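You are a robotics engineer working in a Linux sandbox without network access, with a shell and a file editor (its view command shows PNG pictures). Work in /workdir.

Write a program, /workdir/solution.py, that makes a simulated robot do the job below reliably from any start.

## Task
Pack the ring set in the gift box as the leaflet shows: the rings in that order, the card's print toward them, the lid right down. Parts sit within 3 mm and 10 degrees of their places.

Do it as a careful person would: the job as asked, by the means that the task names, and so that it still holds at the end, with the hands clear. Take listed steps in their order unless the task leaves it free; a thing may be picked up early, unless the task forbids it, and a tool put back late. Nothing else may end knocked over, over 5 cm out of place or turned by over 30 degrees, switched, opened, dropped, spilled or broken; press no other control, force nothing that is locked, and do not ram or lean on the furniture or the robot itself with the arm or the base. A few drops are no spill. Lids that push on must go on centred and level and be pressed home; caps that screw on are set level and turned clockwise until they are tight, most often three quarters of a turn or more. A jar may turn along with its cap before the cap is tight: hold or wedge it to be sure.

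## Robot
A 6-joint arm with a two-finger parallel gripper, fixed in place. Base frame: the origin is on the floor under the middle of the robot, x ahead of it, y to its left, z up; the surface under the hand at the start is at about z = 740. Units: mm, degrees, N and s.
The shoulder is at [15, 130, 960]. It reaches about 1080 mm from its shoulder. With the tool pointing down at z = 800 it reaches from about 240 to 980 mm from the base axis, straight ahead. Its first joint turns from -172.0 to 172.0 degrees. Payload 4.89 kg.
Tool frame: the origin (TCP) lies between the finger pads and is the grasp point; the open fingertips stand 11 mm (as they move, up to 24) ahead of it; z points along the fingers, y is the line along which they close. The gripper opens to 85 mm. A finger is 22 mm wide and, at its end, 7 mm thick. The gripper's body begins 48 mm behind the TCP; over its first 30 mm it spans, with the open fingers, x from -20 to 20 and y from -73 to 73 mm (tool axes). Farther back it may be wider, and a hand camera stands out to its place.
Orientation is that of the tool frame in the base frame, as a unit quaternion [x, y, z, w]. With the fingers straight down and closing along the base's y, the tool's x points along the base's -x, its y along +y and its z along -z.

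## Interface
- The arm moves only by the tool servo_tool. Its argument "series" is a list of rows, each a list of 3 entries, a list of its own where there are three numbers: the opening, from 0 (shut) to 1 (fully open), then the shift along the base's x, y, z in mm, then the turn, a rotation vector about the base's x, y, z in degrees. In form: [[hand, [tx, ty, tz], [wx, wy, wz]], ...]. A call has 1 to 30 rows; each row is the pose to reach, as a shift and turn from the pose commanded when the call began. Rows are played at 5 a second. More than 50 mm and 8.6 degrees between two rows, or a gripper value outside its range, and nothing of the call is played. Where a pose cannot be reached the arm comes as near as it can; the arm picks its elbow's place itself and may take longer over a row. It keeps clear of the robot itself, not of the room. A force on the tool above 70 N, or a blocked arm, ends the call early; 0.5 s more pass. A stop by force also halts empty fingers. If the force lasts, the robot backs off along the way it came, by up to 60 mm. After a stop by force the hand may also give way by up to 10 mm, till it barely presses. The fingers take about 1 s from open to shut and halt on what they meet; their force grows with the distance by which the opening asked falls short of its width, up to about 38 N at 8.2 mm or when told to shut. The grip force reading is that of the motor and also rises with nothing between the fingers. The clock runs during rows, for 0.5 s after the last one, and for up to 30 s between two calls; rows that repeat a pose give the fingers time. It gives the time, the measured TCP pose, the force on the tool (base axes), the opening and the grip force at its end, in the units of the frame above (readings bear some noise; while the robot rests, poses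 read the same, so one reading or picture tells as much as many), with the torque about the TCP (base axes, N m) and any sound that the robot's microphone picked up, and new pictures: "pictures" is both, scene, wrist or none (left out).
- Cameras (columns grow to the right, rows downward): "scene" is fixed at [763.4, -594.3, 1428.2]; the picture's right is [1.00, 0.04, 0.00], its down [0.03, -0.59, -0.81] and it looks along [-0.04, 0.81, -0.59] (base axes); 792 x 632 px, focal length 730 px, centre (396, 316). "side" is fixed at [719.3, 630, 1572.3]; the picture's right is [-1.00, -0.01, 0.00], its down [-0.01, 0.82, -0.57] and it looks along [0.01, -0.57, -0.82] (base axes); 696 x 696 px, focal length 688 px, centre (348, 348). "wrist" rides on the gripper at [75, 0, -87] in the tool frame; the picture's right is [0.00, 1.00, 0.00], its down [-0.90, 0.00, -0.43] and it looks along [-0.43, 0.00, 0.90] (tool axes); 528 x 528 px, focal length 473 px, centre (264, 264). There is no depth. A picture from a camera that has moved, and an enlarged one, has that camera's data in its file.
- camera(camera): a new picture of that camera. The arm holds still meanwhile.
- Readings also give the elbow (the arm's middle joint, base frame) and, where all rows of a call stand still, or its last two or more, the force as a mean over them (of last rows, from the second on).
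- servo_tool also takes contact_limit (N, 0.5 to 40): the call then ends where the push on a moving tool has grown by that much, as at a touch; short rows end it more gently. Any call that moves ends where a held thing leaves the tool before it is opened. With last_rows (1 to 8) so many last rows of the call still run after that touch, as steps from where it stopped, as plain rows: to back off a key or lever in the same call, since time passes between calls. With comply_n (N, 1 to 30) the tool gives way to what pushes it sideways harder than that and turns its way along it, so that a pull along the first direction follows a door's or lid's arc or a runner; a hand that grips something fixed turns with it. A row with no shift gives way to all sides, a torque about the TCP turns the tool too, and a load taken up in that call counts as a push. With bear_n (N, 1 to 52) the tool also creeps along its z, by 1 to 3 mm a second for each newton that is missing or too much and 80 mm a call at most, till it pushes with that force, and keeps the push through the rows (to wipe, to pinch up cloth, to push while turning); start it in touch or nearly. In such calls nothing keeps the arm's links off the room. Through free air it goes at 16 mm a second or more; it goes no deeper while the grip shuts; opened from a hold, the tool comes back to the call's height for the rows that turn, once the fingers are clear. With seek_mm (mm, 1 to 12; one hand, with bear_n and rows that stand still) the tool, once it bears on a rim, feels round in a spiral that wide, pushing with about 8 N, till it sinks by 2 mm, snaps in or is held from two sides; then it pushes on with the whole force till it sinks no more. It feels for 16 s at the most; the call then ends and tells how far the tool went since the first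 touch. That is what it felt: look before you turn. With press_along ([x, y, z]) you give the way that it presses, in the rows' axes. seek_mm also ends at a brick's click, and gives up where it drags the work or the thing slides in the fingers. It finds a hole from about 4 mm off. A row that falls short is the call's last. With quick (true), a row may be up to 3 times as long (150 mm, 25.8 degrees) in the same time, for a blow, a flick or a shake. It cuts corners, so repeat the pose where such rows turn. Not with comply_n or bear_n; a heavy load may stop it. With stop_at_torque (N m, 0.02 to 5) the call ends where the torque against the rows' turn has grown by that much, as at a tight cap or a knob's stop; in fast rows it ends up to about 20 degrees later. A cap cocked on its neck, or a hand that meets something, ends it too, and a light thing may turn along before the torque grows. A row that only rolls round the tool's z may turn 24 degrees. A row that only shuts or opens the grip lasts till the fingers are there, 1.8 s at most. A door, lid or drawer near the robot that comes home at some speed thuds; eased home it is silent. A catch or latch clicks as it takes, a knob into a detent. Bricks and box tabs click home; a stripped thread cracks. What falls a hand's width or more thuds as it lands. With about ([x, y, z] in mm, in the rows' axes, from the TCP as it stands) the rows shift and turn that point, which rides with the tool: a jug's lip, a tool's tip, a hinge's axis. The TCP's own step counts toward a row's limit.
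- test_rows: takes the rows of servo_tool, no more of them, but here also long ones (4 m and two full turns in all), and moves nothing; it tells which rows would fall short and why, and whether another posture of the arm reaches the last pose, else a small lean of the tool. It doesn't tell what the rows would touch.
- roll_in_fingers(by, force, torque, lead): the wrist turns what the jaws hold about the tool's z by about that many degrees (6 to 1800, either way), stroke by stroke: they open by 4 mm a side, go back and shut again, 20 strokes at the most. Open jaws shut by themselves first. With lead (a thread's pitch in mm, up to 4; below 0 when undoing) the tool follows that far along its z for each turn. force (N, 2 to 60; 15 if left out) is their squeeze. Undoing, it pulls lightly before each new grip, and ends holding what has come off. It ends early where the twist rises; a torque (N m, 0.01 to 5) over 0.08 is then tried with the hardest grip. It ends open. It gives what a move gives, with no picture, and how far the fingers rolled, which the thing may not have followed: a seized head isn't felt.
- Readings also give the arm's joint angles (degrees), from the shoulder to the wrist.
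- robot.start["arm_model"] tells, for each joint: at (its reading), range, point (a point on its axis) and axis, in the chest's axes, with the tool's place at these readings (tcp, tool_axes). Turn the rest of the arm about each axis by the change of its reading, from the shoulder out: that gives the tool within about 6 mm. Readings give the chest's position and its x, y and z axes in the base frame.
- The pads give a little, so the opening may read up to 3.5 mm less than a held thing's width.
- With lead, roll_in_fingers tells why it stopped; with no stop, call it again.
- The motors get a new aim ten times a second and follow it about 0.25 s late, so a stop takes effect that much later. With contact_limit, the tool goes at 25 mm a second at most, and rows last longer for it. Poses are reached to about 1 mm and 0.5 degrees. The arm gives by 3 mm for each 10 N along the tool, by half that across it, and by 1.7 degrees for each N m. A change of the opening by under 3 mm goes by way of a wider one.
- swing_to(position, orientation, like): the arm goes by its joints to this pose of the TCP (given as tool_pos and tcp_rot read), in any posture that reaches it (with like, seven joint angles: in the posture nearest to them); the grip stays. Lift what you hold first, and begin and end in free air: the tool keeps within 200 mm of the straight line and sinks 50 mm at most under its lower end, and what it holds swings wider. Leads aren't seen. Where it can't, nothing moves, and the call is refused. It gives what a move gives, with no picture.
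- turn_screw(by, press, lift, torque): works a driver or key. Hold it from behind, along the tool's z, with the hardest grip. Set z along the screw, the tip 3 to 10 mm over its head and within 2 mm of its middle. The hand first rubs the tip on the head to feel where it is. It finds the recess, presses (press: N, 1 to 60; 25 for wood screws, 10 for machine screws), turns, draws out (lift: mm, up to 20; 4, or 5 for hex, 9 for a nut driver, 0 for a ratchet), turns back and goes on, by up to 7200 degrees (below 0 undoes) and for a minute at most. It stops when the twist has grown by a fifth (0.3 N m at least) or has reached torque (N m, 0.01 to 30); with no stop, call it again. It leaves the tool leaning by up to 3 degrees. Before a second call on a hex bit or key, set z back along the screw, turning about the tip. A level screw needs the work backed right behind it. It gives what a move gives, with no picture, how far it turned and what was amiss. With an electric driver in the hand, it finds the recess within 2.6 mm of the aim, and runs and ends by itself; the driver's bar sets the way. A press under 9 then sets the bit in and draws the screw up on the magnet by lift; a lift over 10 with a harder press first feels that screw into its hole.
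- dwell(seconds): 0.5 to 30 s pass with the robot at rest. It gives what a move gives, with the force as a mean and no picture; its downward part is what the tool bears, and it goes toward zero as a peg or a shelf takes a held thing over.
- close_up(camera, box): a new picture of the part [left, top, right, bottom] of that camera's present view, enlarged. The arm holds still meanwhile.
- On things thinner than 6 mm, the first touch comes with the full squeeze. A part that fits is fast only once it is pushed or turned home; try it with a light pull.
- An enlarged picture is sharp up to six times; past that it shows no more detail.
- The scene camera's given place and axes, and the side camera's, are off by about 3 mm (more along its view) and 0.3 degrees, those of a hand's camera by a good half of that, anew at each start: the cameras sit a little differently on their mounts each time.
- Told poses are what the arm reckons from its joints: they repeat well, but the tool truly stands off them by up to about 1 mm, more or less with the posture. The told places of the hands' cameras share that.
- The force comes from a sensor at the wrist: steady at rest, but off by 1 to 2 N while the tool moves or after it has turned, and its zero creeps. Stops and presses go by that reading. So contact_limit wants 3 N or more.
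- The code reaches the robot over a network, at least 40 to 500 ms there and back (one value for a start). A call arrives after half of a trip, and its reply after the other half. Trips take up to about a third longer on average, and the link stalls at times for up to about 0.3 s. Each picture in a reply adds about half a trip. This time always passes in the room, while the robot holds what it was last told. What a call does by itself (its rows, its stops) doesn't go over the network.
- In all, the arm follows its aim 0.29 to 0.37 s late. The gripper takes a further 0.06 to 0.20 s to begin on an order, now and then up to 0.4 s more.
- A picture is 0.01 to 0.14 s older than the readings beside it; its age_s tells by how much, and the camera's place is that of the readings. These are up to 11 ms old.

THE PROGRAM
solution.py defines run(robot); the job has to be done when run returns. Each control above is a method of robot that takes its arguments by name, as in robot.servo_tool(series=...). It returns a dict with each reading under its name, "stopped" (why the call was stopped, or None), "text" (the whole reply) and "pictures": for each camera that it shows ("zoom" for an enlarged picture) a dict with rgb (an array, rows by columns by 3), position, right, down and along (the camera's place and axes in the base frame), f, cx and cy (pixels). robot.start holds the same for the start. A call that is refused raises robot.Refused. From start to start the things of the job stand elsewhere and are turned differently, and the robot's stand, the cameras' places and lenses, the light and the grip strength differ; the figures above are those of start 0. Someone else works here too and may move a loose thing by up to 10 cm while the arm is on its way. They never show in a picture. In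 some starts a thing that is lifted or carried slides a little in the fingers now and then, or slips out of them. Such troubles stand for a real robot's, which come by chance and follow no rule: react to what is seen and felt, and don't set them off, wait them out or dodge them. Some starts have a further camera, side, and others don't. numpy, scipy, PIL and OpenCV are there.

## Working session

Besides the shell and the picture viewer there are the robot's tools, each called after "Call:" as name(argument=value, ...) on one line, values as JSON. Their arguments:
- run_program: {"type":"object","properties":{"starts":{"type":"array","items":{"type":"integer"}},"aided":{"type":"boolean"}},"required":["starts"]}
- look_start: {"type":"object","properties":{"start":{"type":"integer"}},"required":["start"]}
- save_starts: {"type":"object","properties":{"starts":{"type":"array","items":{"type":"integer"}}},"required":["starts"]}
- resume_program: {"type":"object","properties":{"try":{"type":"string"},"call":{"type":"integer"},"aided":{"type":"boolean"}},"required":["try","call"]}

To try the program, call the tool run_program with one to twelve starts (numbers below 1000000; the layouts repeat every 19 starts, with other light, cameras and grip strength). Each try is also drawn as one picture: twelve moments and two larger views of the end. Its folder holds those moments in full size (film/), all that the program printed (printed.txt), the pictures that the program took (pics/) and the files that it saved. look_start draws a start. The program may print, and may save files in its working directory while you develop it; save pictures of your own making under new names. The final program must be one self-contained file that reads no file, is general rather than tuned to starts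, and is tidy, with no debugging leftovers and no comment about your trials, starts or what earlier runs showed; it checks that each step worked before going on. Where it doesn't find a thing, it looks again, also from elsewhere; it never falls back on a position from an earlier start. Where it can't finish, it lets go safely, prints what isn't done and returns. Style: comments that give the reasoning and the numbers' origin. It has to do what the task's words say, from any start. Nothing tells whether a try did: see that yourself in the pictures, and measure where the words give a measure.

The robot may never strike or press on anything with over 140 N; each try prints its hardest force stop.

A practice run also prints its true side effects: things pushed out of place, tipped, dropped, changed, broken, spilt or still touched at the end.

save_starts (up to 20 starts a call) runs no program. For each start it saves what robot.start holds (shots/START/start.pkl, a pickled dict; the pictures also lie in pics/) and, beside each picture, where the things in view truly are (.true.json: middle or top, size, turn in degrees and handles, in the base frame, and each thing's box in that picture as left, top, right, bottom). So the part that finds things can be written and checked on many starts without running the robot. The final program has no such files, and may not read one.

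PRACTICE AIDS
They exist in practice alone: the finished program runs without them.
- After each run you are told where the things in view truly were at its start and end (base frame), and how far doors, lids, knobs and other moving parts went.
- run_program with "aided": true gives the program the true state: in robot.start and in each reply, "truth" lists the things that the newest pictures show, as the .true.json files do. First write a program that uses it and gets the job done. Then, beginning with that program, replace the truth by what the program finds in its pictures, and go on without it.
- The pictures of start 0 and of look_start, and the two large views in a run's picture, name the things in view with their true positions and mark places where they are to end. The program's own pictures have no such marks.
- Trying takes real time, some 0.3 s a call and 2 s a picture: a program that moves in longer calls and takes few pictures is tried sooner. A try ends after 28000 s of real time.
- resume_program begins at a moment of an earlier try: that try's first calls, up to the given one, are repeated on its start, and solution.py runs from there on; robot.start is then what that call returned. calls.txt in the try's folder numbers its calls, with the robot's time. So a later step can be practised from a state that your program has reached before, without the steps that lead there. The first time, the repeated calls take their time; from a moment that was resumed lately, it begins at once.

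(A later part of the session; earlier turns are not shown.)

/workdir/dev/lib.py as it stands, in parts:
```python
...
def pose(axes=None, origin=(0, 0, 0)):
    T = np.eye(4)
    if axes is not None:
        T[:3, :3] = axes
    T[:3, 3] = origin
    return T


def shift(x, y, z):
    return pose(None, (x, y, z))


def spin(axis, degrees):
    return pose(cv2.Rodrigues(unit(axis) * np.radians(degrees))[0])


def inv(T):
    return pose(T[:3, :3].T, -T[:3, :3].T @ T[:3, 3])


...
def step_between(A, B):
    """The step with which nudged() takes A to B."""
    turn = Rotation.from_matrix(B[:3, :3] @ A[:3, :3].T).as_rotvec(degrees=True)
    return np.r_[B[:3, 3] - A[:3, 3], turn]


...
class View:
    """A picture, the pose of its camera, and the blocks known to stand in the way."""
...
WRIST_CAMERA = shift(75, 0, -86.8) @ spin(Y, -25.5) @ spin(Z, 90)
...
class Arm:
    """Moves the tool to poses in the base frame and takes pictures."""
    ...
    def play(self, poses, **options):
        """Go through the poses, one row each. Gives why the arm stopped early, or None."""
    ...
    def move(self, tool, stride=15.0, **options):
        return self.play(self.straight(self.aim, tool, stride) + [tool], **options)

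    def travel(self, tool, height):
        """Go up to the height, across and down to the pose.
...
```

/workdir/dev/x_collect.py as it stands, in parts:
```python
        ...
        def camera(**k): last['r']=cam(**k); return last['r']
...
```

```bash
cd /workdir/dev; cat src/60_job.py; cat x_debug.py; cat build.py; cat ds.py; cat mont.py; ls; ls ../runs
```

```text
# ----------------------------------------------------------------------------- grips
class Grip:
    """A way to hold a part: the tool's pose in the part's frame, and how it rates.

    The pads close along `closing` on `point`, which lies `depth` behind the fingertips
    and `aside` off the fingers' middle. They come and go `spare` wider than the part.
    """

    def __init__(self, point, closing, approach, width, depth, aside, spare, cost):
        axes = np.stack([np.cross(closing, approach), closing, approach], 1)
        self.tool = pose(axes, point) @ shift(-aside, 0, depth - fingertip(width))
        self.width, self.spare, self.cost = width, spare, cost


def leaning(axis, degrees):
    """The way from above, turned about an axis."""
    return apply(spin(axis, degrees), -Z)


def top_grips(size, depth, spares, offsets):
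    """Grips from above across a block's width; those that lean are for a long reach."""
    for way, lean, x, spare in itertools.product((1, -1), (0, 10, -10, 20, -20, 32, -32), offsets, spares):
        # The tips' lower corner is what goes `depth` below the top.
        point = [x, 0, size[2] / 2 - depth + 11 * abs(np.sin(np.radians(lean)))]
        yield Grip(point, way * Y, leaning(Y, lean), size[1], 0, 0, spare,
                   abs(lean) + abs(x) + 10 * (spare < spares[0]))


def stone_grips():
    """Across the stone: the only grip that leaves room for the rings in the next slots."""
    for way, lean, aside, spare in itertools.product((1, -1), range(-45, 46, 15), (0, 4, -4, 7, -7), (9, 4)):
        yield Grip(Z * STONE_Z, way * Y, leaning(Y, lean), 11, 5, aside, spare,
                   abs(lean) / 2 + 2 * abs(aside) + 8 * (spare < 9))


def band_grips():
    """Across the band, or from band to stone, from any side: for rings that lie."""
    holds = [(depth, side * (11 - edge)) for depth, edge in ((5, 5), (3.5, 3.5), (2.6, 2.6), (2.1, 2.1), (1.7, 1.7))
             for side in (1, -1)] + [(5, 0), (2.5, 0)]
    for way, lean, (depth, aside), spare in itertools.product((1, -1), range(0, 360, 10), holds, (9, 4)):
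        cost = 30 / depth + abs(aside) / 2 + 8 * (spare < 9)
        yield Grip(Z * 2, way * X, leaning(X, lean), 2 * BAND, depth, aside, spare, cost)
    for way, approach, aside, spare in itertools.product((1, -1), (Y, -Y), (0, 4, -4, 7, -7), (9, 4)):
        for lean in (-9, 0, 9):  # a lying ring slopes by 9 degrees
            yield Grip(Z * 3.3, way * leaning(X, lean), apply(spin(X, lean), approach), 27.4, 3, aside,
                       spare, 30 + abs(aside) + 8 * (spare < 9))


def final_grips(name):
    if name == "pad":  # 9 mm of it stand above the box's rim
        return top_grips(PAD, 7.8, (16, 7), (0, 12, -12, 25, -25))
    if name == "lid":
        return top_grips(LID, 20, (16, 7), (0, 12, -12, 25, -25))
    if name == "card":
        return top_grips(CARD, 11, (8,), (0,))
    return stone_grips()


def backed_off(tool, distance):
    """The pose that much higher, moved so that the pads slide along what they held."""
    closing = tool[:3, 1]
    return shift(*distance * unit(Z - closing * closing[2])) @ tool


def slant_cost(tool):
    return (180 - tilt(tool)) ** 2 / 100


# --------------------------------------------------------------------------- the job
class Packer:
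    """Picks the parts up and puts them in their places."""

    def __init__(self, robot):
        self.arm = Arm(robot)
        self.bench = Bench(self.arm)
        self.order = []
        self.held = self.grip = None  # the name of the part in the fingers, and its Grip

    def home(self, name):
        """Where a part belongs, and by how much it goes into its opening."""
        things = self.bench.things
        box = turned_like(things["box"], self.bench.board)
        if name == "pad":
            return box @ shift(0, 0, BOX_FLOOR + (PAD[2] - BOX[2]) / 2), BOX[2] - BOX_FLOOR
        top = level(things["pad"] @ shift(0, 0, PAD[2] / 2))
        if name == "lid":
            proud = BOX_FLOOR + PAD[2] - BOX[2]
            return top @ shift(0, 0, LID[2] / 2 - proud), proud
        if name == "card":
            return top @ shift(0, CARD_SLOT_Y, CARD[2] / 2 - CARD_SLOT_DEPTH), CARD_SLOT_DEPTH
        x = (self.order.index(name) - 1.5) * RING_PITCH
        return top @ shift(x, RING_SLOT_Y, BAND - RING_SLOT_DEPTH), RING_SLOT_DEPTH

    def homes(self, name):
        """Rings and lid may go in either way round; pad and card may not."""
        home = self.home(name)[0]
        return [home] if name in ("pad", "card") else [home, home @ spin(Z, 180)]

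    def is_home(self, name):
        """Well within the task's 3 mm and 10 degrees; pad and lid must lie quite flat."""
        distance, angle = (1.5, 2) if name in ("pad", "lid") else (2, 8)
        gaps = (gap(self.bench.things[name], home) for home in self.homes(name))
        return any(d < distance and a < angle for d, a in gaps)

    def free_spot(self, name):
        """The place on the board, near its middle, with the most room round it."""
        bench = self.bench
        spots = np.array([(x, y, 5) for x in range(-190, 200, 10) for y in range(-60, 60, 10)])
        points = apply(bench.board, spots)
        room = np.min([block_distance(points, block) for block in bench.obstacles(name)], 0)
        x, y, _ = spots[np.argmax(np.minimum(room, 60) - np.abs(spots[:, 0]) / 12)]
        return bench.board @ shift(x, y, 0)

    # ---- planning
    def plan(self, name, grips, goals):
        """The best grip and goal with room for the hand at both ends, or None."""
        bench, part = self.bench, self.bench.things[name]
        blocks = bench.obstacles(name)
        # The arm's idea of height drifts by up to 1 mm over the table. The part rests on
        # board or table, so it shows their height right here.
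        low = lowest_point(name, part) - bench.board[2, 3]
        rise = min((low, low + BOARD[2]), key=abs)
        floors = bench.floors(rise if abs(rise) < 2 else 0)
        skins = {}

        def tightness(tool, grip, floors):
            """A cost for the hand's lack of room at a pose; infinite if it has none."""
            key = grip.width, grip.spare
            if key not in skins:
                skins[key] = np.r_[hand_skin(grip.width + grip.spare), hand_skin(grip.width)]
            skin = apply(tool, skins[key])
            if bench.room(skin, floors) < .6:
                return np.inf
            # Parts of the hand far from the tips are known less well, and swing wider.
            doubt = np.clip(-skins[key][:, 2] / 15, 0, 6)
            room = min((block_distance(skin, block) - doubt).min() for block in blocks)
            return np.inf if room < .4 else 30 / min(room, 5) - 6

        best = np.inf, None
        ranked = sorted(((grip.cost + slant_cost(part @ grip.tool)
                          + min(slant_cost(goal @ grip.tool) for goal in goals), grip)
                         for grip in grips), key=lambda option: option[0])
        for cost, grip in ranked:
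            if cost > min(best[0], 130):
                break
            tool = part @ grip.tool
            cost += tightness(tool, grip, floors)
            if cost >= best[0] or None in (bench.effort(tool), bench.effort(backed_off(tool, 35))):
                continue
            cost += bench.effort(tool) / 60
            angles = self.arm.joints_for(tool)
            for goal in goals:
                effort = bench.effort(goal @ grip.tool, angles)
                if effort is not None and cost + effort / 20 < best[0]:
                    total = cost + effort / 20 + tightness(goal @ grip.tool, grip, bench.floors())
                    best = min(best, (total, (grip, goal)), key=lambda option: option[0])
        DEBUG("plan", name, best, part)
        return best[1]

    def plan_turning_over(self, name):
        """Stand a ring up on a free spot; failing that, lay it there for the next go."""
        spots = [self.free_spot(name) @ spin(Z, yaw) for yaw in range(0, 360, 30)]
        grips = list(band_grips())
        for attitudes in ([pose()], [spin(X, 81), spin(X, -81)]):
            goals = [spot @ shift(0, 0, -lowest_point(name, attitude)) @ attitude
                     for spot in spots for attitude in attitudes]
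            plan = self.plan(name, grips, goals)
            if plan:
                return plan
        return None

    # ---- handling
    def check_hold(self):
        """The pads give a little, so a held part reads up to 3.5 mm too narrow."""
        if not -3.5 < self.arm.width - self.grip.width < 3:
            name, self.held = self.held, None
            raise Trouble(f"the {name} is not in the fingers: they read {self.arm.width} mm")

    def pick(self, name, grip):
        arm, bench = self.arm, self.bench
        part = bench.things[name]
        arm.set_opening(grip.width + grip.spare)
        bench.go(backed_off(part @ grip.tool, 30))
        # A last look: the part may have been moved, and this posture has its own error.
        view = arm.view("wrist", part[:3, 3], SPANS[name])
        view.blocks += bench.obstacles(name, "lid")
        rating, part = best_fit(OUTLINES[name], [part], [view], (2, 1.5, 1, .7, .5),
                                freedom=(.3, .3, .15, .05, .05, .1))
        DEBUG("last", name, rating, part, [view])
        if rating < SURE[name] - .25:
            raise Trouble(f"the {name} is no longer where it was")
        if arm.move(backed_off(part @ grip.tool, 6), 5, contact_limit=6) or \
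                arm.move(part @ grip.tool, 2, contact_limit=6):
            raise Trouble(f"the fingers met something on the way to the {name}")
        arm.set_opening(grip.width - 6)
        self.held, self.grip = name, grip
        del bench.things[name]
        DEBUG("gripped", name)
        self.check_hold()
        arm.move(backed_off(arm.aim, 20), 4)
        self.check_hold()

    def sight_held(self, goal, target):
        """Measure how the part sits in the fingers; gives the goal as now seen.

        The same pictures show the target (box or pad), so the arm's and the cameras'
        errors drop out. The wrist camera sees a ring or the card only edge-on; the
        fixed cameras, set right on the target, add the view from the side.
        """
        arm, bench, name = self.arm, self.bench, self.held
        guess = arm.aim @ inv(self.grip.tool)
        views = [arm.view("wrist", guess[:3, 3], SPANS[name])]
        guess = arm.aim @ inv(self.grip.tool)
        if target:
            before = bench.things[target]
            wide = arm.view("wrist", before[:3, 3], 130)
            in_front = bench.obstacles(target, "lid") + placed(guess, BLOCKS[name]) * (name != "lid")
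            wide.blocks += in_front
            rating, now = best_fit(OUTLINES[target], [before], [wide], (1.5, 1, .7, .5),
                                   freedom=(.3, .3, .05, .01, .01, .1))
            DEBUG("target", target, rating, now, [wide], before)
            if rating > .5:
                bench.things[target], goal = now, now @ inv(before) @ goal
            for camera in arm.lenses:
                if camera != "wrist" and name not in ("pad", "lid"):
                    view = arm.view(camera, before[:3, 3] + 20 * Z, 130)
                    hand, view.blocks = view.blocks, view.blocks + in_front
                    known = [(view, OUTLINES[n], bench.things[n]) for n in ("box", "pad")]
                    error, _ = fit_mount([view], known)
                    rating = agreement(pad_outline, bench.things["pad"], [view])
                    DEBUG("fixed", camera, rating, error)
                    if rating > .5:
                        arm.mount_error[camera] = error
                        view.blocks = hand + bench.obstacles("lid")
                        views.append(view)
        # Between the pads a part can slide, and swing about the line along which they close.
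        tool = arm.aim
        rating, part = best_fit(OUTLINES[name], [guess], views, (2, 1.5, 1, .7, .5), freedom=(.7, .7, .7, 3, 3, 1.5))
        if rating < SURE[name]:
            pivot = tool @ shift(0, 0, fingertip(self.grip.width) - 4)
            guesses = [pivot @ shift(x, 0, z) @ spin(Y, swing) @ inv(pivot) @ guess
                       for x in (-4, 0, 4) for z in (0, 4, -4) for swing in (0, 12, -12, 25, -25)]
            other = best_fit(OUTLINES[name], guesses, views, NARROWING[4:], freedom=(2, 2, 2, 8, 8, 4))
            if other[0] > rating + .05:
                rating, part = other
        DEBUG("held", name, rating, part, views, guess)
        if rating < .4:
            raise Trouble(f"the {name} does not show in the fingers")
        self.grip.tool = inv(part) @ tool
        return goal

    def carry(self, goal, above):
        reach = np.abs(self.grip.tool[:3, 3]).max() + BLOCKS[self.held][0][1][2] / 2
        self.bench.go(shift(0, 0, above) @ goal @ self.grip.tool, reach)
        self.check_hold()

    def lower(self, goal, above):
        """Bring the part down from that height by feel. Gives how far short it stopped."""
        arm, tool = self.arm, goal @ self.grip.tool
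        # The arm ignores steps under about 1 mm, so come onto the line from 2 mm aside.
        arm.move(shift(1.5, 1.5, above + 3) @ tool, 5)
        arm.move(shift(0, 0, above) @ tool, 5)
        stopped = arm.move(shift(0, 0, -.7) @ tool, 1, contact_limit=4)
        DEBUG("lowered", self.held, stopped, step_between(tool, arm.measured))
        return arm.measured[2, 3] - tool[2, 3]

    def let_go(self):
        arm, name = self.arm, self.held
        self.bench.things[name] = arm.aim @ inv(self.grip.tool)
        self.held = None
        arm.set_opening(self.grip.width + self.grip.spare)
        arm.move(backed_off(arm.aim, 30), 6)

    def set_down(self, goal):
        self.carry(goal, 15)
        self.lower(self.sight_held(goal, None), 3)
        self.let_go()

    def insert(self, goal):
        name = self.held
        depth = self.home(name)[1]
        self.carry(goal, 36 if name == "lid" else depth + 10)
        for x, y in ((0, 0), (0, 0), (.7, 0), (-.7, 0), (0, .6), (0, -.6), (1.5, 0), (-1.5, 0)):
            goal = self.sight_held(goal, "box" if name == "pad" else "pad")
            if self.lower(goal @ shift(x, y, 0), depth + 3) < 3:
                self.let_go()
                return
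            self.arm.move(shift(0, 0, depth + 10) @ goal @ self.grip.tool, 3)
            self.check_hold()
        raise Trouble(f"the {name} does not go in")

    def pack(self, name):
        """Work on a part until it is seen to be in its place."""
        for _ in range(8):
            try:
                self.bench.locate(name)
                if self.is_home(name):
                    return
                plan = self.plan(name, final_grips(name), self.homes(name))
                if plan:
                    self.pick(name, plan[0])
                    self.insert(plan[1])
                    continue
                plan = name in STONE_COLOURS and self.plan_turning_over(name)
                if not plan:
                    raise Trouble(f"the fingers have no room at the {name}")
                self.pick(name, plan[0])
                self.set_down(plan[1])
            except Trouble as trouble:
                print(f"{trouble}; trying again")
                self.arm.move(backed_off(self.arm.aim, 30), 6)
        raise Trouble(f"the {name} could not be put in its place")

    def run(self):
        self.order = self.bench.get_bearings()
        print("The leaflet's order:", ", ".join(self.order))
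        for name in ["lid", "card", *STONE_COLOURS]:
            self.bench.locate(name)
        for name in ["pad", *self.order, "card", "lid"]:
            self.pack(name)


def run(robot):
    Packer(robot).run()
import pickle, time, traceback
np.set_printoptions(precision=2,suppress=True,linewidth=200)
_S={'truth':{},'n':0,'calls':0,'last':None}
def _tr(name,T):
    key={'box':'blue gift box','pad':'ring pad','card':'care card','lid':'clear lid'}.get(name,name+' stone ring'); t=_S['truth'].get(key)
    if T is None: return 'none'
    c=apply(T,Z*3.2*(name in STONE_COLOURS)); s='at %s yaw %.1f tilt %.1f'%(c.round(1),heading(T[:3,0]),tilt(T))
    return s+(' TRUE %s %s %s'%(t['centre'],t['yaw'],t['tilt']) if t else '')
def DEBUG(kind,name,*a):
    r=_S['last']; pre='[%d %.0fs] %s %s'%(_S['calls'],r['time'],kind,name)
    if kind in('measure','last','held','target'):
        rating,T,views=a[:3]; _S['n']+=1
        print(pre,'#%d'%_S['n'],'%.2f/%d'%(rating,len(views)),_tr(name,T),*(['d',step_between(pose(),inv(a[3])@T)] if len(a)>3 else []))
        ims=[]
        for v in views:
            im=v.rgb.copy()
            if T is not None:
                P,_,off,cl=find_edges(v,OUTLINES[name],T,.5)
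                for p,c in zip(v.project(P),cl): cv2.circle(im,tuple(np.int32(np.round(p*16))),16,(255,0,0) if c>.5 else (0,0,255),-1,cv2.LINE_AA,4)
            ims.append(cv2.resize(im,(im.shape[1]*528//im.shape[0],528)))
        cv2.imwrite('d%03d_%s_%s.jpg'%(_S['n'],kind,name),np.hstack(ims)[...,::-1])
        pickle.dump((kind,name,rating,T,[{k:x for k,x in v.__dict__.items() if k!='lab'} for v in views],a[3:]),open('d%03d.pkl'%_S['n'],'wb'))
    elif kind=='plan':
        cost,p=a[0]
        print(pre,'%.0f'%cost,*([] if p is None else ['w',p[0].width,'spare',p[0].spare,'cost %.0f'%p[0].cost,'slants %.0f %.0f'%(180-tilt(a[1]@p[0].tool),180-tilt(p[1]@p[0].tool)),'goal',p[1][:3,3]]))
    elif kind=='fixed': print(pre,'%.2f'%a[0],step_between(pose(),a[1]))
    else: print(pre,*a,'w',r['gripper_width'],r['finger_force'],'F',r['force'])
class _Proxy:
    def __init__(s,r): s.r=r; s.start=r.start; s.Refused=r.Refused; _S['last']=r.start
    def __getattr__(s,n):
        def f(**k):
            r=getattr(s.r,n)(**k); _S['calls']+=1
            for t in r.get('truth') or []: _S['truth'][t['name']]=t
            if 'tool_pos' in r: _S['last']=r
            known=('stopped','text','time','tool_pos','tcp_rot','force','wrist_torque','gripper_width','finger_force','joint angles','elbow',"joints allow a turn about the tool's z of",'chest position','chest axes','truth','pictures')
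            extra={k:v for k,v in r.items() if k not in known and 'mean' not in k}
            if n=='servo_tool' and (extra or r['stopped']): print('   [%d]'%_S['calls'],'NOTE',r['stopped'],extra)
            return r
        return f
_run=run
def run(robot):
    try: _run(_Proxy(robot))
    except Exception: print(traceback.format_exc()[-900:])
import sys,glob
# usage: build.py [extra files...]  -> solution.py ; always also lib.py (sources only)
src=''.join(open(f).read() for f in sorted(glob.glob('/workdir/dev/src/*.py'))).rstrip()+'\n'
open('/workdir/dev/lib.py','w').write(src)
open('/workdir/solution.py','w').write(src+''.join('\n\n'+open('/workdir/dev/'+f).read() for f in sys.argv[1:]))
import pickle,glob,sys,time
from lib import *
from mont import montage
np.set_printoptions(precision=2,suppress=True,linewidth=190)
def data(s): return pickle.load(open(glob.glob(f'../runs/00[567]_start{s}/data.pkl')[0],'rb'))
def views(d,tag,err=None):
    o=[]
    for p in d['pics']:
        if p['tag']==tag:
            v=View(p['pic'],pose() if err is None else err); v.w=p['w']; v.truth=p['truth']
            v.tool=v.told@inv(WRIST_CAMERA) if 'box_' not in tag else p['aim']
            v.blocks=placed(v.tool,hand_blocks(v.w)); o.append(v)
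    return o
def calib(d):
    F=views(d,'finger')+views(d,'boxF'); V=F+views(d,'box')
    e,T=fit_mount(V,[(v,finger_outline(v.w),v.tool) for v in F])
    e2,T=fit_mount(V,[(v,finger_outline(v.w),v.tool) for v in F],box_outline,d['board']@shift(0,40,8))
    return e,e2,T,V
def draw(v,outline,T,im=None,col=(255,0,0)):
    im=v.rgb.copy() if im is None else im
    P,a,off,cl=find_edges(v,outline,T,.5)
    for p,c in zip(v.project(P),cl): cv2.circle(im,tuple(np.int32(np.round(p*16))),16,col if c>.5 else (0,0,255),-1,cv2.LINE_AA,4)
    return im
try: CAL=pickle.load(open('cal.pkl','rb'))
except Exception: CAL={}
import sys,pickle,cv2,numpy as np
def montage(ims,out,cols=3,sz=None):
    if sz: ims=[cv2.resize(i,(sz,sz),interpolation=cv2.INTER_AREA) for i in ims]
    h=max(i.shape[0] for i in ims); w=max(i.shape[1] for i in ims)
    rows=(len(ims)+cols-1)//cols; M=np.zeros((rows*h,cols*w,3),np.uint8)
    for k,i in enumerate(ims): M[k//cols*h:k//cols*h+i.shape[0],k%cols*w:k%cols*w+i.shape[1]]=i
    cv2.imwrite(out,M[...,::-1])
if __name__=='__main__':
    cols=int(sys.argv[1]); sz=int(sys.argv[2])
    ims=[pickle.load(open(f,'rb'))['rgb'] if f.endswith('pkl') else cv2.imread(f)[...,::-1] for f in sys.argv[3:]]
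    montage(ims,'/tmp/m.png',cols,sz or None)
base0.py
build.py
cal.pkl
ds.py
lib.py
m_fing.py
m_pad.py
m_rest.py
m_ring.py
meas.py
mont.py
src
t_cal.py
t_col.py
t_find.py
x_collect.py
x_debug.py
002_start0
003_start0
004_start8
005_start19
006_start20
006_start21
006_start22
006_start23
006_start24
006_start25
006_start26
006_start27
006_start28
007_start29
007_start30
007_start31
007_start32
007_start33
007_start34
007_start35
007_start36
007_start37
008_start4
```

```bash
cd /workdir/runs/008_start4; grep -v NOTE printed.txt | cut -c1-220 | tail -75; ls | grep card; cat ../../shots/4/pics/*wrist*.true.json | head -60
```

```text
[167 296s] last teal #31 0.84/1 at [547.7 279.4 753.8] yaw 120.2 tilt 0.4 TRUE [549.0, 279.0, 754.0] 120.0 0
[170 302s] gripped teal w 10.8 22.2 F [-0.2, -0.6, -0.3]
stopped on the way: stopped in row 11: the held thing left the tool; the commanded pose is now the measured one; trying again
[178 317s] measure teal #32 0.00/2 none
[188 336s] measure teal #33 0.92/2 at [543.6 348.3 743.7] yaw -27.7 tilt 80.6 TRUE [545.0, 348.0, 744.0] -28.0 81
[188 336s] plan teal inf
[188 336s] plan teal 58 w 20.8 spare 9 cost 19 slants 51 30 goal [700.71  33.65 762.19]
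[191 343s] last teal #34 0.95/1 at [543.3 348.1 743.4] yaw -27.7 tilt 80.6 TRUE [545.0, 348.0, 744.0] -28.0 81
[194 349s] gripped teal w 21.2 25.3 F [0.6, 0.8, 0.6]
[198 358s] held teal #35 0.91/1 at [701.5  33.5 780.4] yaw 15.6 tilt 1.6 TRUE [702.0, 34.0, 781.0] 17.0 1 d [ 0.04 -0.01  0.33  1.75 -0.41  0.75]
[201 364s] lowered teal None [ 0.5  -0.22  0.18  0.12  0.08  0.12] w 21.2 24.9 F [-1.0, 0.4, 2.4]
[208 376s] measure teal #36 0.90/2 at [700.1  34.4 765.7] yaw -164.4 tilt 0.9 TRUE [701.0, 34.0, 766.0] 16.0 0
[208 376s] plan teal 4 w 11 spare 9 cost 0 slants 1 0 goal [782.16  79.1  776.2 ]
[211 381s] last teal #37 0.88/1 at [700.   34.4 765.7] yaw -164.4 tilt 0.9 TRUE [701.0, 34.0, 766.0] 16.0 0
[214 387s] gripped teal w 10.8 23.0 F [0.1, 1.7, -0.9]
[218 393s] target pad #38 0.85/1 at [760.3 111.2 766.8] yaw -45.2 tilt 0.3 TRUE [761.0, 110.0, 767.0] -45.0 0 d [ 0.11  0.11  0.01  0.    0.   -0.04]
[219 393s] fixed scene 0.94 [-0.49 -0.98 -0.45  0.16 -0.07  0.23]
[220 393s] fixed side 0.97 [-0.14 -0.93 -3.84  0.13  0.07 -0.03]
[220 393s] held teal #39 0.53/3 at [782.4  78.1 800.7] yaw 133.3 tilt 4.8 TRUE [782.0, 78.0, 801.0] -45.0 7 d [-0.63  1.13  0.01  3.5   3.47 -1.8 ]
[223 403s] lowered teal None [ 0.35  0.22  0.96  0.18 -0.2  -0.42] w 10.8 22.0 F [0.1, -0.5, 3.4]
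[230 415s] measure teal #40 0.83/2 at [780.8  80.  780.7] yaw 135.4 tilt 3.1 TRUE [781.0, 79.0, 781.0] -45.0 0
[230 415s] plan teal 3 w 11 spare 9 cost 0 slants 3 0 goal [782.29  79.08 776.21]
[233 421s] last teal #41 0.68/1 at [780.7  80.  780.7] yaw 135.4 tilt 3.1 TRUE [781.0, 79.0, 781.0] -45.0 0
[236 428s] gripped teal w 10.8 25.7 F [-0.1, 0.1, -0.2]
[240 432s] target pad #42 0.50/1 at [760.  110.9 766.8] yaw -45.2 tilt 0.3 TRUE [760.0, 111.0, 767.0] -45.0 0 d [-0.04 -0.45 -0.    0.   -0.    0.  ]
[241 432s] fixed scene 0.90 [ 0.29 -0.23  1.76  0.14 -0.06  0.13]
[242 432s] fixed side 0.94 [-0.04 -0.15 -1.64  0.19  0.07 -0.1 ]
[242 432s] held teal #43 0.70/3 at [782.8  78.6 801.5] yaw 135.8 tilt 2.1 TRUE [783.0, 78.0, 801.0] -46.0 2 d [-0.73  0.21 -0.25  2.09 -0.5   0.83]
[245 442s] lowered teal None [ 1.48 -0.13  0.81 -0.1  -0.19 -0.1 ] w 10.8 25.9 F [-0.3, -0.3, 3.5]
[252 453s] measure teal #44 0.79/2 at [781.8  78.8 780.5] yaw 133.5 tilt 0.6 TRUE [783.0, 78.0, 781.0] -47.0 0
[255 460s] measure teal #45 0.80/3 at [781.8  78.7 780.4] yaw 133.4 tilt 0.6 TRUE [783.0, 78.0, 781.0] -47.0 0
[259 468s] measure card #46 0.59/2 at [785.  -62.4 772.9] yaw -44.7 tilt 0.5 TRUE [786.0, -63.0, 771.0] -45.0 0
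[261 472s] measure card #47 0.77/3 at [785.  -62.2 771.4] yaw -44.8 tilt 0.4 TRUE [786.0, -63.0, 771.0] -45.0 0
[261 472s] plan card inf
the fingers have no room at the card; trying again
[266 480s] measure card #48 0.65/2 at [784.8 -62.2 780.1] yaw -45.0 tilt 1.4 TRUE [786.0, -63.0, 771.0] -45.0 0
[266 480s] plan card inf
the fingers have no room at the card; trying again
[271 488s] measure card #49 0.67/2 at [784.8 -62.5 780.8] yaw -45.0 tilt 3.6 TRUE [786.0, -63.0, 771.0] -45.0 0
[271 488s] plan card inf
the fingers have no room at the card; trying again
[276 496s] measure card #50 0.58/2 at [784.8 -62.5 781.6] yaw -44.9 tilt 6.0 TRUE [786.0, -63.0, 771.0] -45.0 0
[278 501s] measure card #51 0.45/3 at [784.7 -62.5 781.2] yaw -44.8 tilt 5.8 TRUE [786.0, -63.0, 771.0] -45.0 0
[280 505s] measure card #52 0.33/4 at [784.6 -62.7 780.2] yaw -45.0 tilt 2.1 TRUE [786.0, -63.0, 771.0] -45.0 0
[290 521s] measure card #53 0.69/2 at [788.5 -61.7 767.5] yaw -46.1 tilt 2.2 TRUE [786.0, -63.0, 771.0] -45.0 0
[290 521s] plan card inf
the fingers have no room at the card; trying again
[295 530s] measure card #54 0.68/2 at [788.  -61.6 767.1] yaw -46.7 tilt 2.7 TRUE [786.0, -63.0, 771.0] -45.0 0
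[295 530s] plan card inf
the fingers have no room at the card; trying again
[300 538s] measure card #55 0.67/2 at [787.9 -61.4 767.9] yaw -47.3 tilt 3.8 TRUE [786.0, -63.0, 771.0] -45.0 0
[300 538s] plan card inf
the fingers have no room at the card; trying again
[305 546s] measure card #56 0.64/2 at [787.8 -61.4 767.8] yaw -47.2 tilt 3.4 TRUE [786.0, -63.0, 771.0] -45.0 0
[308 554s] measure card #57 0.40/3 at [785.8 -61.9 771.2] yaw -46.2 tilt 0.9 TRUE [786.0, -63.0, 771.0] -45.0 0
[310 558s] measure card #58 0.80/4 at [785.1 -62.1 771.3] yaw -44.9 tilt 0.7 TRUE [786.0, -63.0, 771.0] -45.0 0
[310 558s] plan card inf
the fingers have no room at the card; trying again
[315 566s] measure card #59 0.75/2 at [785.2 -62.  771.1] yaw -44.7 tilt 2.2 TRUE [786.0, -63.0, 771.0] -45.0 0
[315 566s] plan card inf
the fingers have no room at the card; trying again
Traceback (most recent call last):
  File "solution.py", line 1444, in run
    try: _run(_Proxy(robot))
         ~~~~^^^^^^^^^^^^^^^
  File "solution.py", line 1400, in run
    Packer(robot).run()
    ~~~~~~~~~~~~~~~~~^^
  File "solution.py", line 1396, in run
    self.pack(name)
    ~~~~~~~~~^^^^^^
  File "solution.py", line 1388, in pack
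    raise Trouble(f"the {name} could not be put in its place")
<run_path>.Trouble: the card could not be put in its place

d002_measure_card.jpg
d003_measure_card.jpg
d046_measure_card.jpg
d047_measure_card.jpg
d048_measure_card.jpg
d049_measure_card.jpg
d050_measure_card.jpg
d051_measure_card.jpg
d052_measure_card.jpg
d053_measure_card.jpg
d054_measure_card.jpg
d055_measure_card.jpg
d056_measure_card.jpg
d057_measure_card.jpg
d058_measure_card.jpg
d059_measure_card.jpg
{"time_s": 0.0, "things": [{"name": "ring pad", "centre": [448.0, 215.0, 757.0], "size": [107.0, 48.0, 22.0], "yaw": -22.0, "tilt": 7, "foot_top_z": [740.0, 775.0]}, {"name": "green stone ring", "centre": [687.0, 158.0, 766.0], "size": [21.0, 11.0, 27.0], "yaw": -65.0, "tilt": 0, "foot_top_z": [752.0, 779.0], "box": [484, 340, 512, 363]}, {"name": "orange stone ring", "centre": [581.0, 204.0, 766.0], "size": [21.0, 11.0, 27.0], "yaw": 149.0, "tilt": 0, "foot_top_z": [752.0, 779.0]}, {"name": "purple stone ring", "centre": [637.0, 116.0, 766.0], "size": [21.0, 11.0, 27.0], "yaw": -15.0, "tilt": 0, "foot_top_z": [752.0, 779.0], "box": [455, 296, 477, 321]}, {"name": "teal stone ring", "centre": [549.0, 279.0, 754.0], "size": [21.0, 11.0, 27.0], "yaw": 120.0, "tilt": 0, "foot_top_z": [740.0, 767.0]}, {"name": "care card", "centre": [786.0, -63.0, 771.0], "size": [60.0, 1.0, 32.0], "yaw": -45.0, "tilt": 0, "foot_top_z": [755.0, 787.0], "box": [255, 409, 297, 455]}, {"name": "clear lid", "centre": [878.0, -6.0, 770.0], "size": [114.0, 55.0, 37.0], "yaw": -45.0, "tilt": 0, "foot_top_z": [752.0, 789.0], "box": [272, 439, 379, 528]}, {"name": "pink stone ring", "centre": [591.0, 132.0, 772.0], "size": [21.0, 11.0, 27.0], "yaw": -45.0, "tilt": 0, "foot_top_z": [758.0, 785.0], "box": [482, 257, 509, 281]}, {"name":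 "ring packing board", "centre": [733.0, 82.0, 754.0], "size": [500.0, 200.0, 28.0], "yaw": -45.0, "tilt": 0, "foot_top_z": [740.0, 768.0], "box": [187, 175, 528, 528]}]}
```

```bash
cd /workdir/runs/008_start4; python3 -c "
import cv2,numpy as np
a=[cv2.imread(f) for f in ['d047_measure_card.jpg','d045_measure_teal.jpg','d043_held_teal.jpg']]
w=max(x.shape[1] for x in a)
cv2.imwrite('/tmp/m.png',np.vstack([np.pad(x,((0,0),(0,w-x.shape[1]),(0,0))) for x in a]))"; grep -v NOTE printed.txt | cut -c1-200 | head -70
```

```text
The leaflet's order: green, orange, purple, teal
[30 50s] measure lid #1 0.72/2 at [876.9  -5.7 770.5] yaw 135.0 tilt 0.3 TRUE [878.0, -6.0, 770.0] -45.0 0
[34 57s] measure card #2 0.57/2 at [788.8 -62.7 772. ] yaw -45.0 tilt 6.3 TRUE [786.0, -63.0, 771.0] -45.0 0
[36 61s] measure card #3 0.69/3 at [785.9 -61.8 771.7] yaw -44.6 tilt 1.0 TRUE [786.0, -63.0, 771.0] -45.0 0
[40 68s] measure green #4 0.90/2 at [686.5 159.1 765.8] yaw -64.9 tilt 0.3 TRUE [687.0, 158.0, 766.0] -65.0 0
[44 74s] measure orange #5 0.94/2 at [579.5 205.1 765.4] yaw -31.6 tilt 0.1 TRUE [581.0, 204.0, 766.0] 149.0 0
[48 81s] measure purple #6 0.92/2 at [635.8 116.3 765.6] yaw 165.4 tilt 0.1 TRUE [637.0, 116.0, 766.0] -15.0 0
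[52 88s] measure teal #7 0.95/2 at [547.8 279.2 753.8] yaw 119.7 tilt 0.0 TRUE [549.0, 279.0, 754.0] 120.0 0
[56 96s] measure pink #8 0.88/2 at [590.6 132.1 771.4] yaw -45.0 tilt 0.7 TRUE [591.0, 132.0, 772.0] -45.0 0
[60 103s] measure pad #9 0.95/2 at [447.4 216.3 757.4] yaw -22.3 tilt 7.0 TRUE [448.0, 215.0, 757.0] -22.0 7
[60 103s] plan pad 23 w 48.0 spare 16 cost 0 slants 7 0 goal [760.1  111.12 765.79]
[63 108s] last pad #10 0.96/1 at [447.4 216.2 757.3] yaw -22.2 tilt 7.0 TRUE [448.0, 215.0, 757.0] -22.0 7
[66 114s] gripped pad w 48.0 25.2 F [-0.1, 0.4, 0.5]
[70 121s] target box #11 0.60/1 at [760.1 111.2 759.8] yaw -45.0 tilt 0.0 TRUE [761.0, 110.0, 760.0] -45.0 0 d [-0.01  0.06  0.   -0.   -0.    0.01]
[70 121s] held pad #12 0.93/1 at [760.9 111.5 788.3] yaw -45.2 tilt 0.2 TRUE [761.0, 111.0, 788.0] -45.0 0 d [ 0.09 -0.03 -0.09 -0.22  0.22 -0.05]
[73 129s] lowered pad None [ 0.55 -0.06  1.02  0.1   0.26 -0.22] w 48.0 24.7 F [-0.8, -0.3, 3.0]
[80 140s] measure pad #13 0.93/2 at [759.9 111.2 766.8] yaw -45.1 tilt 0.3 TRUE [761.0, 110.0, 767.0] -45.0 0
[84 147s] measure green #14 0.93/2 at [686.5 159.3 765.8] yaw 115.4 tilt 0.5 TRUE [687.0, 158.0, 766.0] -65.0 0
[84 147s] plan green 1 w 11 spare 9 cost 0 slants 1 0 goal [727.95 133.35 776.19]
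[87 152s] last green #15 0.86/1 at [686.6 159.1 765.8] yaw 115.4 tilt 0.5 TRUE [687.0, 158.0, 766.0] -65.0 0
[90 158s] gripped green w 10.8 25.2 F [-0.3, -0.5, 0.1]
[94 163s] target pad #16 0.90/1 at [759.8 111.2 766.8] yaw -45.1 tilt 0.3 TRUE [761.0, 110.0, 767.0] -45.0 0 d [-0.05 -0.16  0.    0.   -0.    0.01]
[95 163s] fixed scene 0.96 [-0.87 -0.95  1.95  0.15 -0.03  0.29]
[96 163s] fixed side 0.96 [-0.15 -0.7  -2.22  0.14  0.07  0.02]
[96 163s] held green #17 0.71/3 at [727.5 133.5 801.3] yaw 134.6 tilt 0.4 TRUE [728.0, 133.0, 801.0] -45.0 1 d [ 0.18  0.29  0.31  0.4  -0.24 -0.3 ]
[99 174s] lowered green None [1.42 0.41 1.06 0.22 0.07 0.18] w 10.8 25.4 F [-0.2, 0.5, 2.2]
[106 185s] measure green #18 0.74/2 at [728.  133.3 780.6] yaw -47.1 tilt 2.4 TRUE [729.0, 133.0, 781.0] -45.0 0
[108 189s] measure green #19 0.78/3 at [728.  133.3 780.5] yaw -46.8 tilt 2.5 TRUE [729.0, 133.0, 781.0] -45.0 0
[112 196s] measure orange #20 0.93/2 at [579.6 205.2 765.7] yaw 148.2 tilt 0.2 TRUE [581.0, 204.0, 766.0] 149.0 0
[112 196s] plan orange 3 w 11 spare 9 cost 0 slants 0 0 goal [745.79 115.2  776.19]
[115 203s] last orange #21 0.88/1 at [579.4 205.1 765.6] yaw 148.2 tilt 0.2 TRUE [581.0, 204.0, 766.0] 149.0 0
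[118 210s] gripped orange w 10.8 25.6 F [0.5, 0.6, -0.6]
[122 215s] target pad #22 0.90/1 at [759.9 111.3 766.8] yaw -45.2 tilt 0.3 TRUE [761.0, 110.0, 767.0] -45.0 0 d [ 0.03  0.2   0.   -0.    0.   -0.02]
[123 215s] fixed scene 0.96 [-0.62 -1.17  0.81  0.14 -0.05  0.26]
[124 215s] fixed side 0.97 [-0.06 -0.9  -2.5   0.13  0.06 -0.03]
[124 215s] held orange #23 0.75/3 at [745.9 115.4 801.5] yaw 135.5 tilt 0.4 TRUE [747.0, 114.0, 801.0] 135.0 1 d [-0.14  0.13  0.15  0.61  0.27  0.59]
[127 225s] lowered orange None [ 0.99  0.24  1.31 -0.07 -0.23  0.21] w 10.8 25.7 F [-0.4, -0.1, 3.5]
[134 237s] measure orange #24 0.86/2 at [746.5 115.4 780.5] yaw 133.6 tilt 0.5 TRUE [747.0, 115.0, 781.0] 134.0 0
[138 244s] measure purple #25 0.93/2 at [635.9 116.2 765.5] yaw -15.2 tilt 0.5 TRUE [637.0, 116.0, 766.0] -15.0 0
[138 244s] plan purple 6 w 11 spare 9 cost 0 slants 0 0 goal [763.94  97.24 776.2 ]
[141 249s] last purple #26 0.83/1 at [635.9 116.2 765.5] yaw -15.2 tilt 0.5 TRUE [637.0, 116.0, 766.0] -15.0 0
[144 254s] gripped purple w 10.8 22.7 F [-0.2, -0.1, 1.2]
[148 260s] target pad #27 0.92/1 at [760.2 111.2 766.8] yaw -45.2 tilt 0.3 TRUE [761.0, 110.0, 767.0] -45.0 0 d [ 0.21  0.15  0.01  0.    0.   -0.04]
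[149 260s] fixed scene 0.97 [-0.51 -1.02  1.17  0.14 -0.06  0.22]
[150 260s] fixed side 0.98 [-0.22 -0.54 -2.66  0.14  0.07 -0.05]
[150 260s] held purple #28 0.74/3 at [763.8  97.3 802. ] yaw -45.0 tilt 0.5 TRUE [765.0, 97.0, 802.0] -45.0 1 d [-0.23  0.07  0.4   0.48  0.28  0.11]
[153 270s] lowered purple stopped in row 17: the force on the tool changed by as much as was asked; the commanded pose now lies on the row's line, as far along as the tool got [ 0.61 -0.39  1.44 -0.1 
[160 284s] measure purple #29 0.84/2 at [764.1  96.8 780.3] yaw 132.1 tilt 1.6 TRUE [765.0, 96.0, 781.0] -46.0 0
[164 291s] measure teal #30 0.96/2 at [547.7 279.3 753.8] yaw 120.2 tilt 0.4 TRUE [549.0, 279.0, 754.0] 120.0 0
[164 291s] plan teal 2 w 11 spare 9 cost 0 slants 0 0 goal [782.16  79.1  776.2 ]
[167 296s] last teal #31 0.84/1 at [547.7 279.4 753.8] yaw 120.2 tilt 0.4 TRUE [549.0, 279.0, 754.0] 120.0 0
[170 302s] gripped teal w 10.8 22.2 F [-0.2, -0.6, -0.3]
stopped on the way: stopped in row 11: the held thing left the tool; the commanded pose is now the measured one; trying again
[178 317s] measure teal #32 0.00/2 none
[188 336s] measure teal #33 0.92/2 at [543.6 348.3 743.7] yaw -27.7 tilt 80.6 TRUE [545.0, 348.0, 744.0] -28.0 81
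[188 336s] plan teal inf
[188 336s] plan teal 58 w 20.8 spare 9 cost 19 slants 51 30 goal [700.71  33.65 762.19]
[191 343s] last teal #34 0.95/1 at [543.3 348.1 743.4] yaw -27.7 tilt 80.6 TRUE [545.0, 348.0, 744.0] -28.0 81
[194 349s] gripped teal w 21.2 25.3 F [0.6, 0.8, 0.6]
[198 358s] held teal #35 0.91/1 at [701.5  33.5 780.4] yaw 15.6 tilt 1.6 TRUE [702.0, 34.0, 781.0] 17.0 1 d [ 0.04 -0.01  0.33  1.75 -0.41  0.75]
[201 364s] lowered teal None [ 0.5  -0.22  0.18  0.12  0.08  0.12] w 21.2 24.9 F [-1.0, 0.4, 2.4]
[208 376s] measure teal #36 0.90/2 at [700.1  34.4 765.7] yaw -164.4 tilt 0.9 TRUE [701.0, 34.0, 766.0] 16.0 0
[208 376s] plan teal 4 w 11 spare 9 cost 0 slants 1 0 goal [782.16  79.1  776.2 ]
[211 381s] last teal #37 0.88/1 at [700.   34.4 765.7] yaw -164.4 tilt 0.9 TRUE [701.0, 34.0, 766.0] 16.0 0
[214 387s] gripped teal w 10.8 23.0 F [0.1, 1.7, -0.9]
[218 393s] target pad #38 0.85/1 at [760.3 111.2 766.8] yaw -45.2 tilt 0.3 TRUE [761.0, 110.0, 767.0] -45.0 0 d [ 0.11  0.11  0.01  0.    0.   -0.04]
[219 393s] fixed scene 0.94 [-0.49 -0.98 -0.45  0.16 -0.07  0.23]
[220 393s] fixed side 0.97 [-0.14 -0.93 -3.84  0.13  0.07 -0.03]
[220 393s] held teal #39 0.53/3 at [782.4  78.1 800.7] yaw 133.3 tilt 4.8 TRUE [782.0, 78.0, 801.0] -45.0 7 d [-0.63  1.13  0.01  3.5   3.47 -1.8 ]
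[223 403s] lowered teal None [ 0.35  0.22  0.96  0.18 -0.2  -0.42] w 10.8 22.0 F [0.1, -0.5, 3.4]
```

View /tmp/m.png

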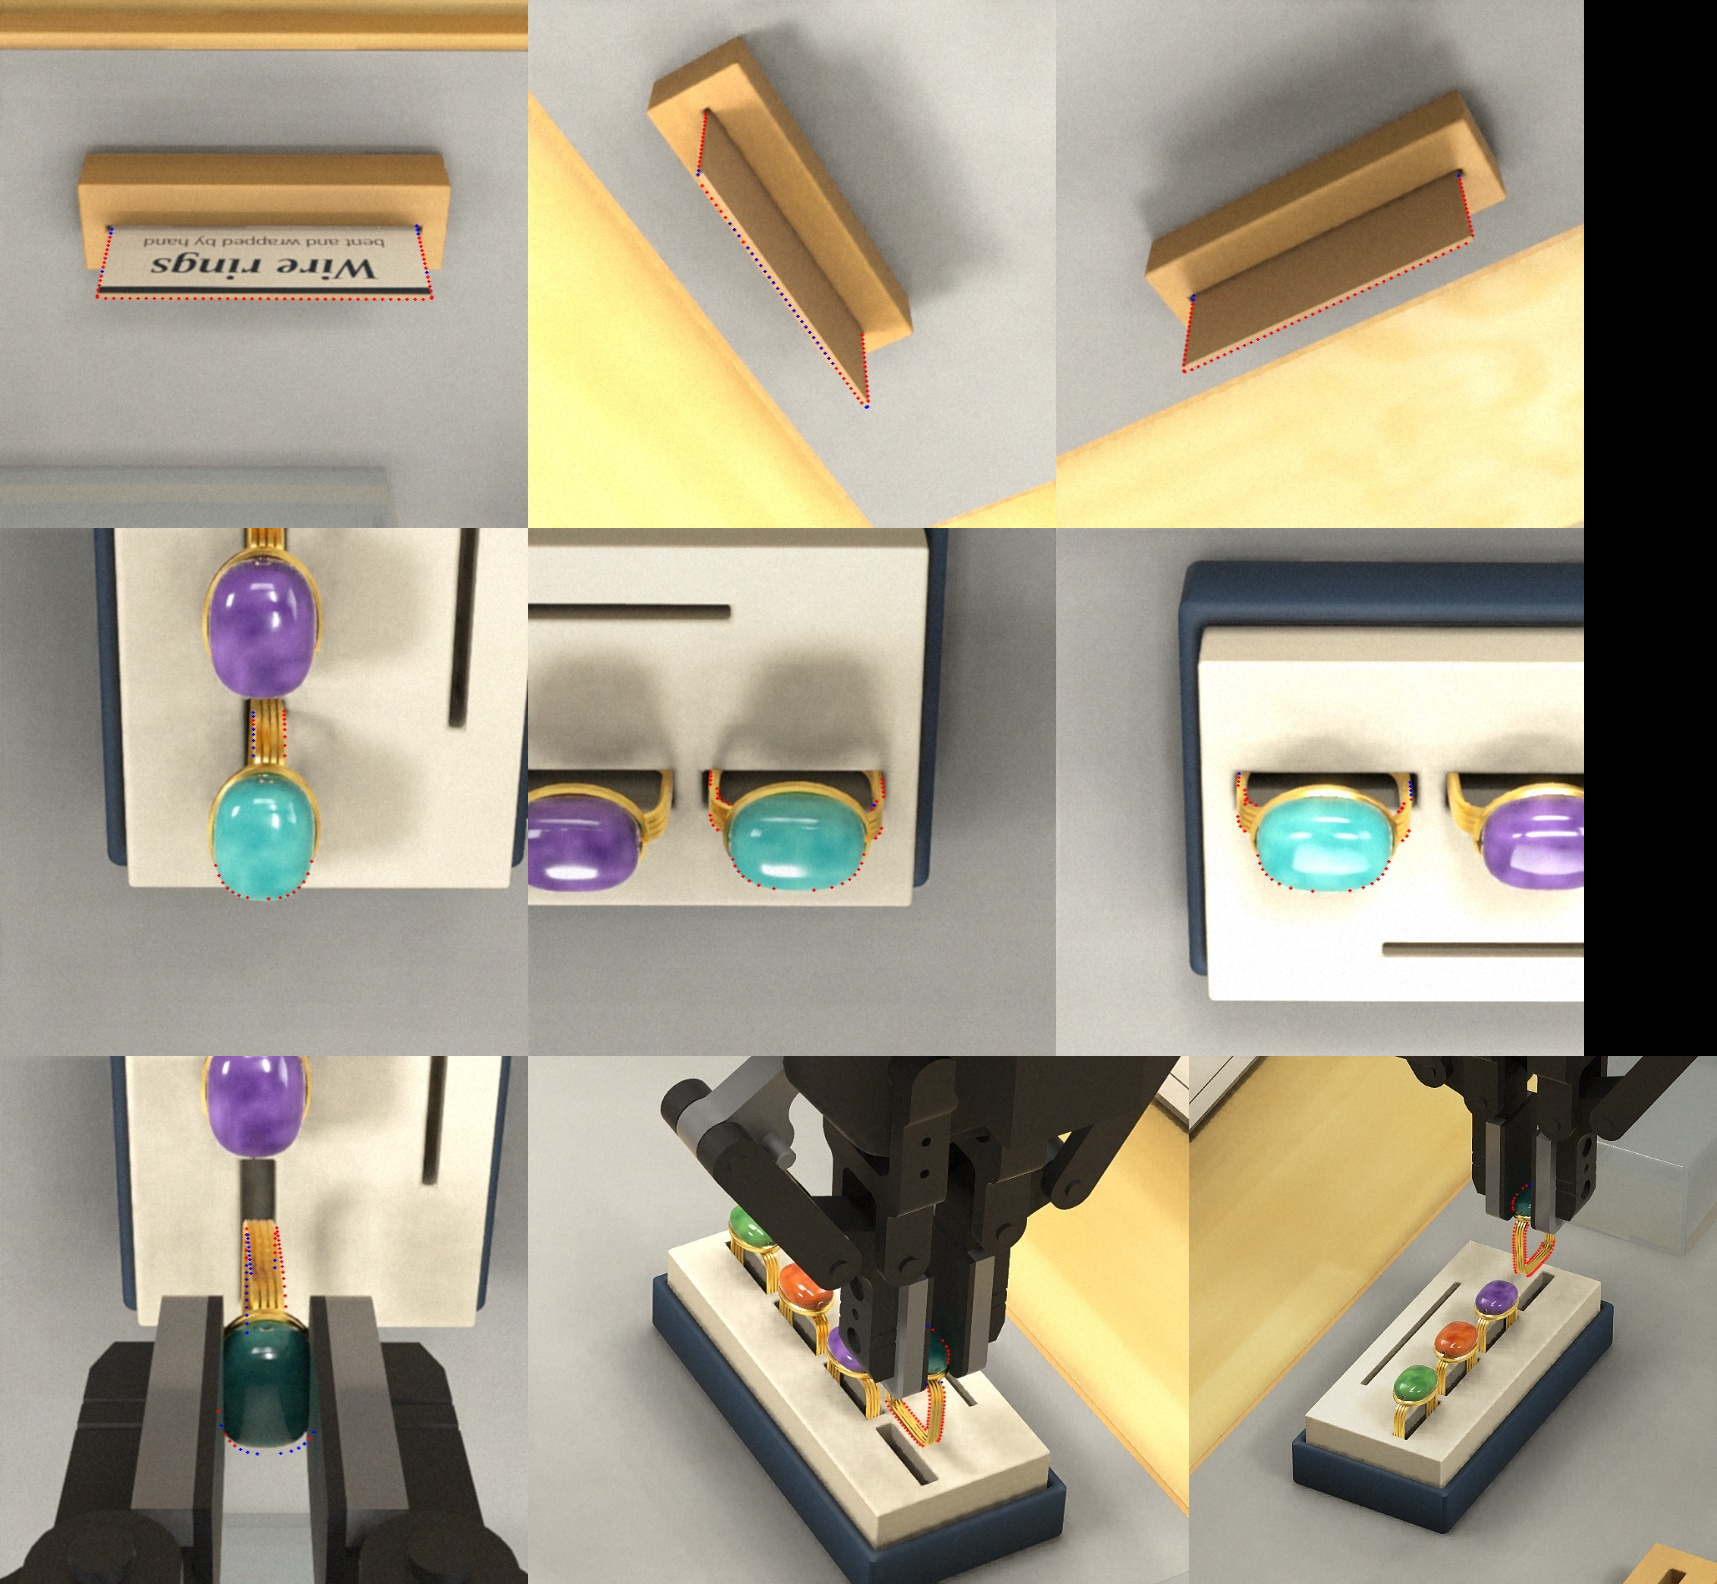

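```bash
cd /workdir/dev; cat > x_fine.py <<'EOF'
np.set_printoptions(precision=2,suppress=True,linewidth=200)
def run(robot):
    arm=Arm(robot)
    def rep(tag):
        p=robot.camera(camera='wrist'); v=View(p['pictures']['wrist'],pose()); c=v.told@inv(WRIST_CAMERA)
        print('%-22s'%tag,'meas',step_between(arm.aim,arm.measured),'cam',step_between(arm.aim,c),'F',arm.force)
    def rep2(tag): print('%-22s'%tag,'meas',step_between(arm.aim,arm.measured),'F',arm.force)
    for k,(x,y,yaw) in enumerate(((760,110,-45),(700,-100,135),(880,60,-45))):
        T=shift(x,y,880)@spin(Z,yaw)@spin(Y,180)
        arm.travel(T,930); rep('travel')
        arm.reading=robot.dwell(seconds=1); rep2('dwell')
        arm.reading=robot.dwell(seconds=2); rep2('dwell')
        arm.move(shift(1.5,1.5,-4)@T,5); rep2('aside')
        arm.move(shift(0,0,-7)@T,5); rep('on line')
        for z in (9,11,13,16,20):
            arm.move(shift(0,0,-z)@T,1,contact_limit=4); rep2('slow %d'%z)
        rep('end')
        arm.move(T,3); rep2('up')
        arm.move(shift(0,0,-20)@T,1,contact_limit=4); rep2('slow all')
        arm.move(T,3); rep2('up')
        arm.move(shift(0,0,-8)@T,3); rep2('down 8')
        for d in ((.3,0),(.6,0),(.6,.4),(0,0),(-.5,-.5)):
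            arm.move(shift(*d,-8)@T,3); rep2('tiny %s'%(d,))
            arm.play([arm.aim]*5); rep2('  hold')
EOF
python3 build.py x_fine.py
```

```text
(no output)
```

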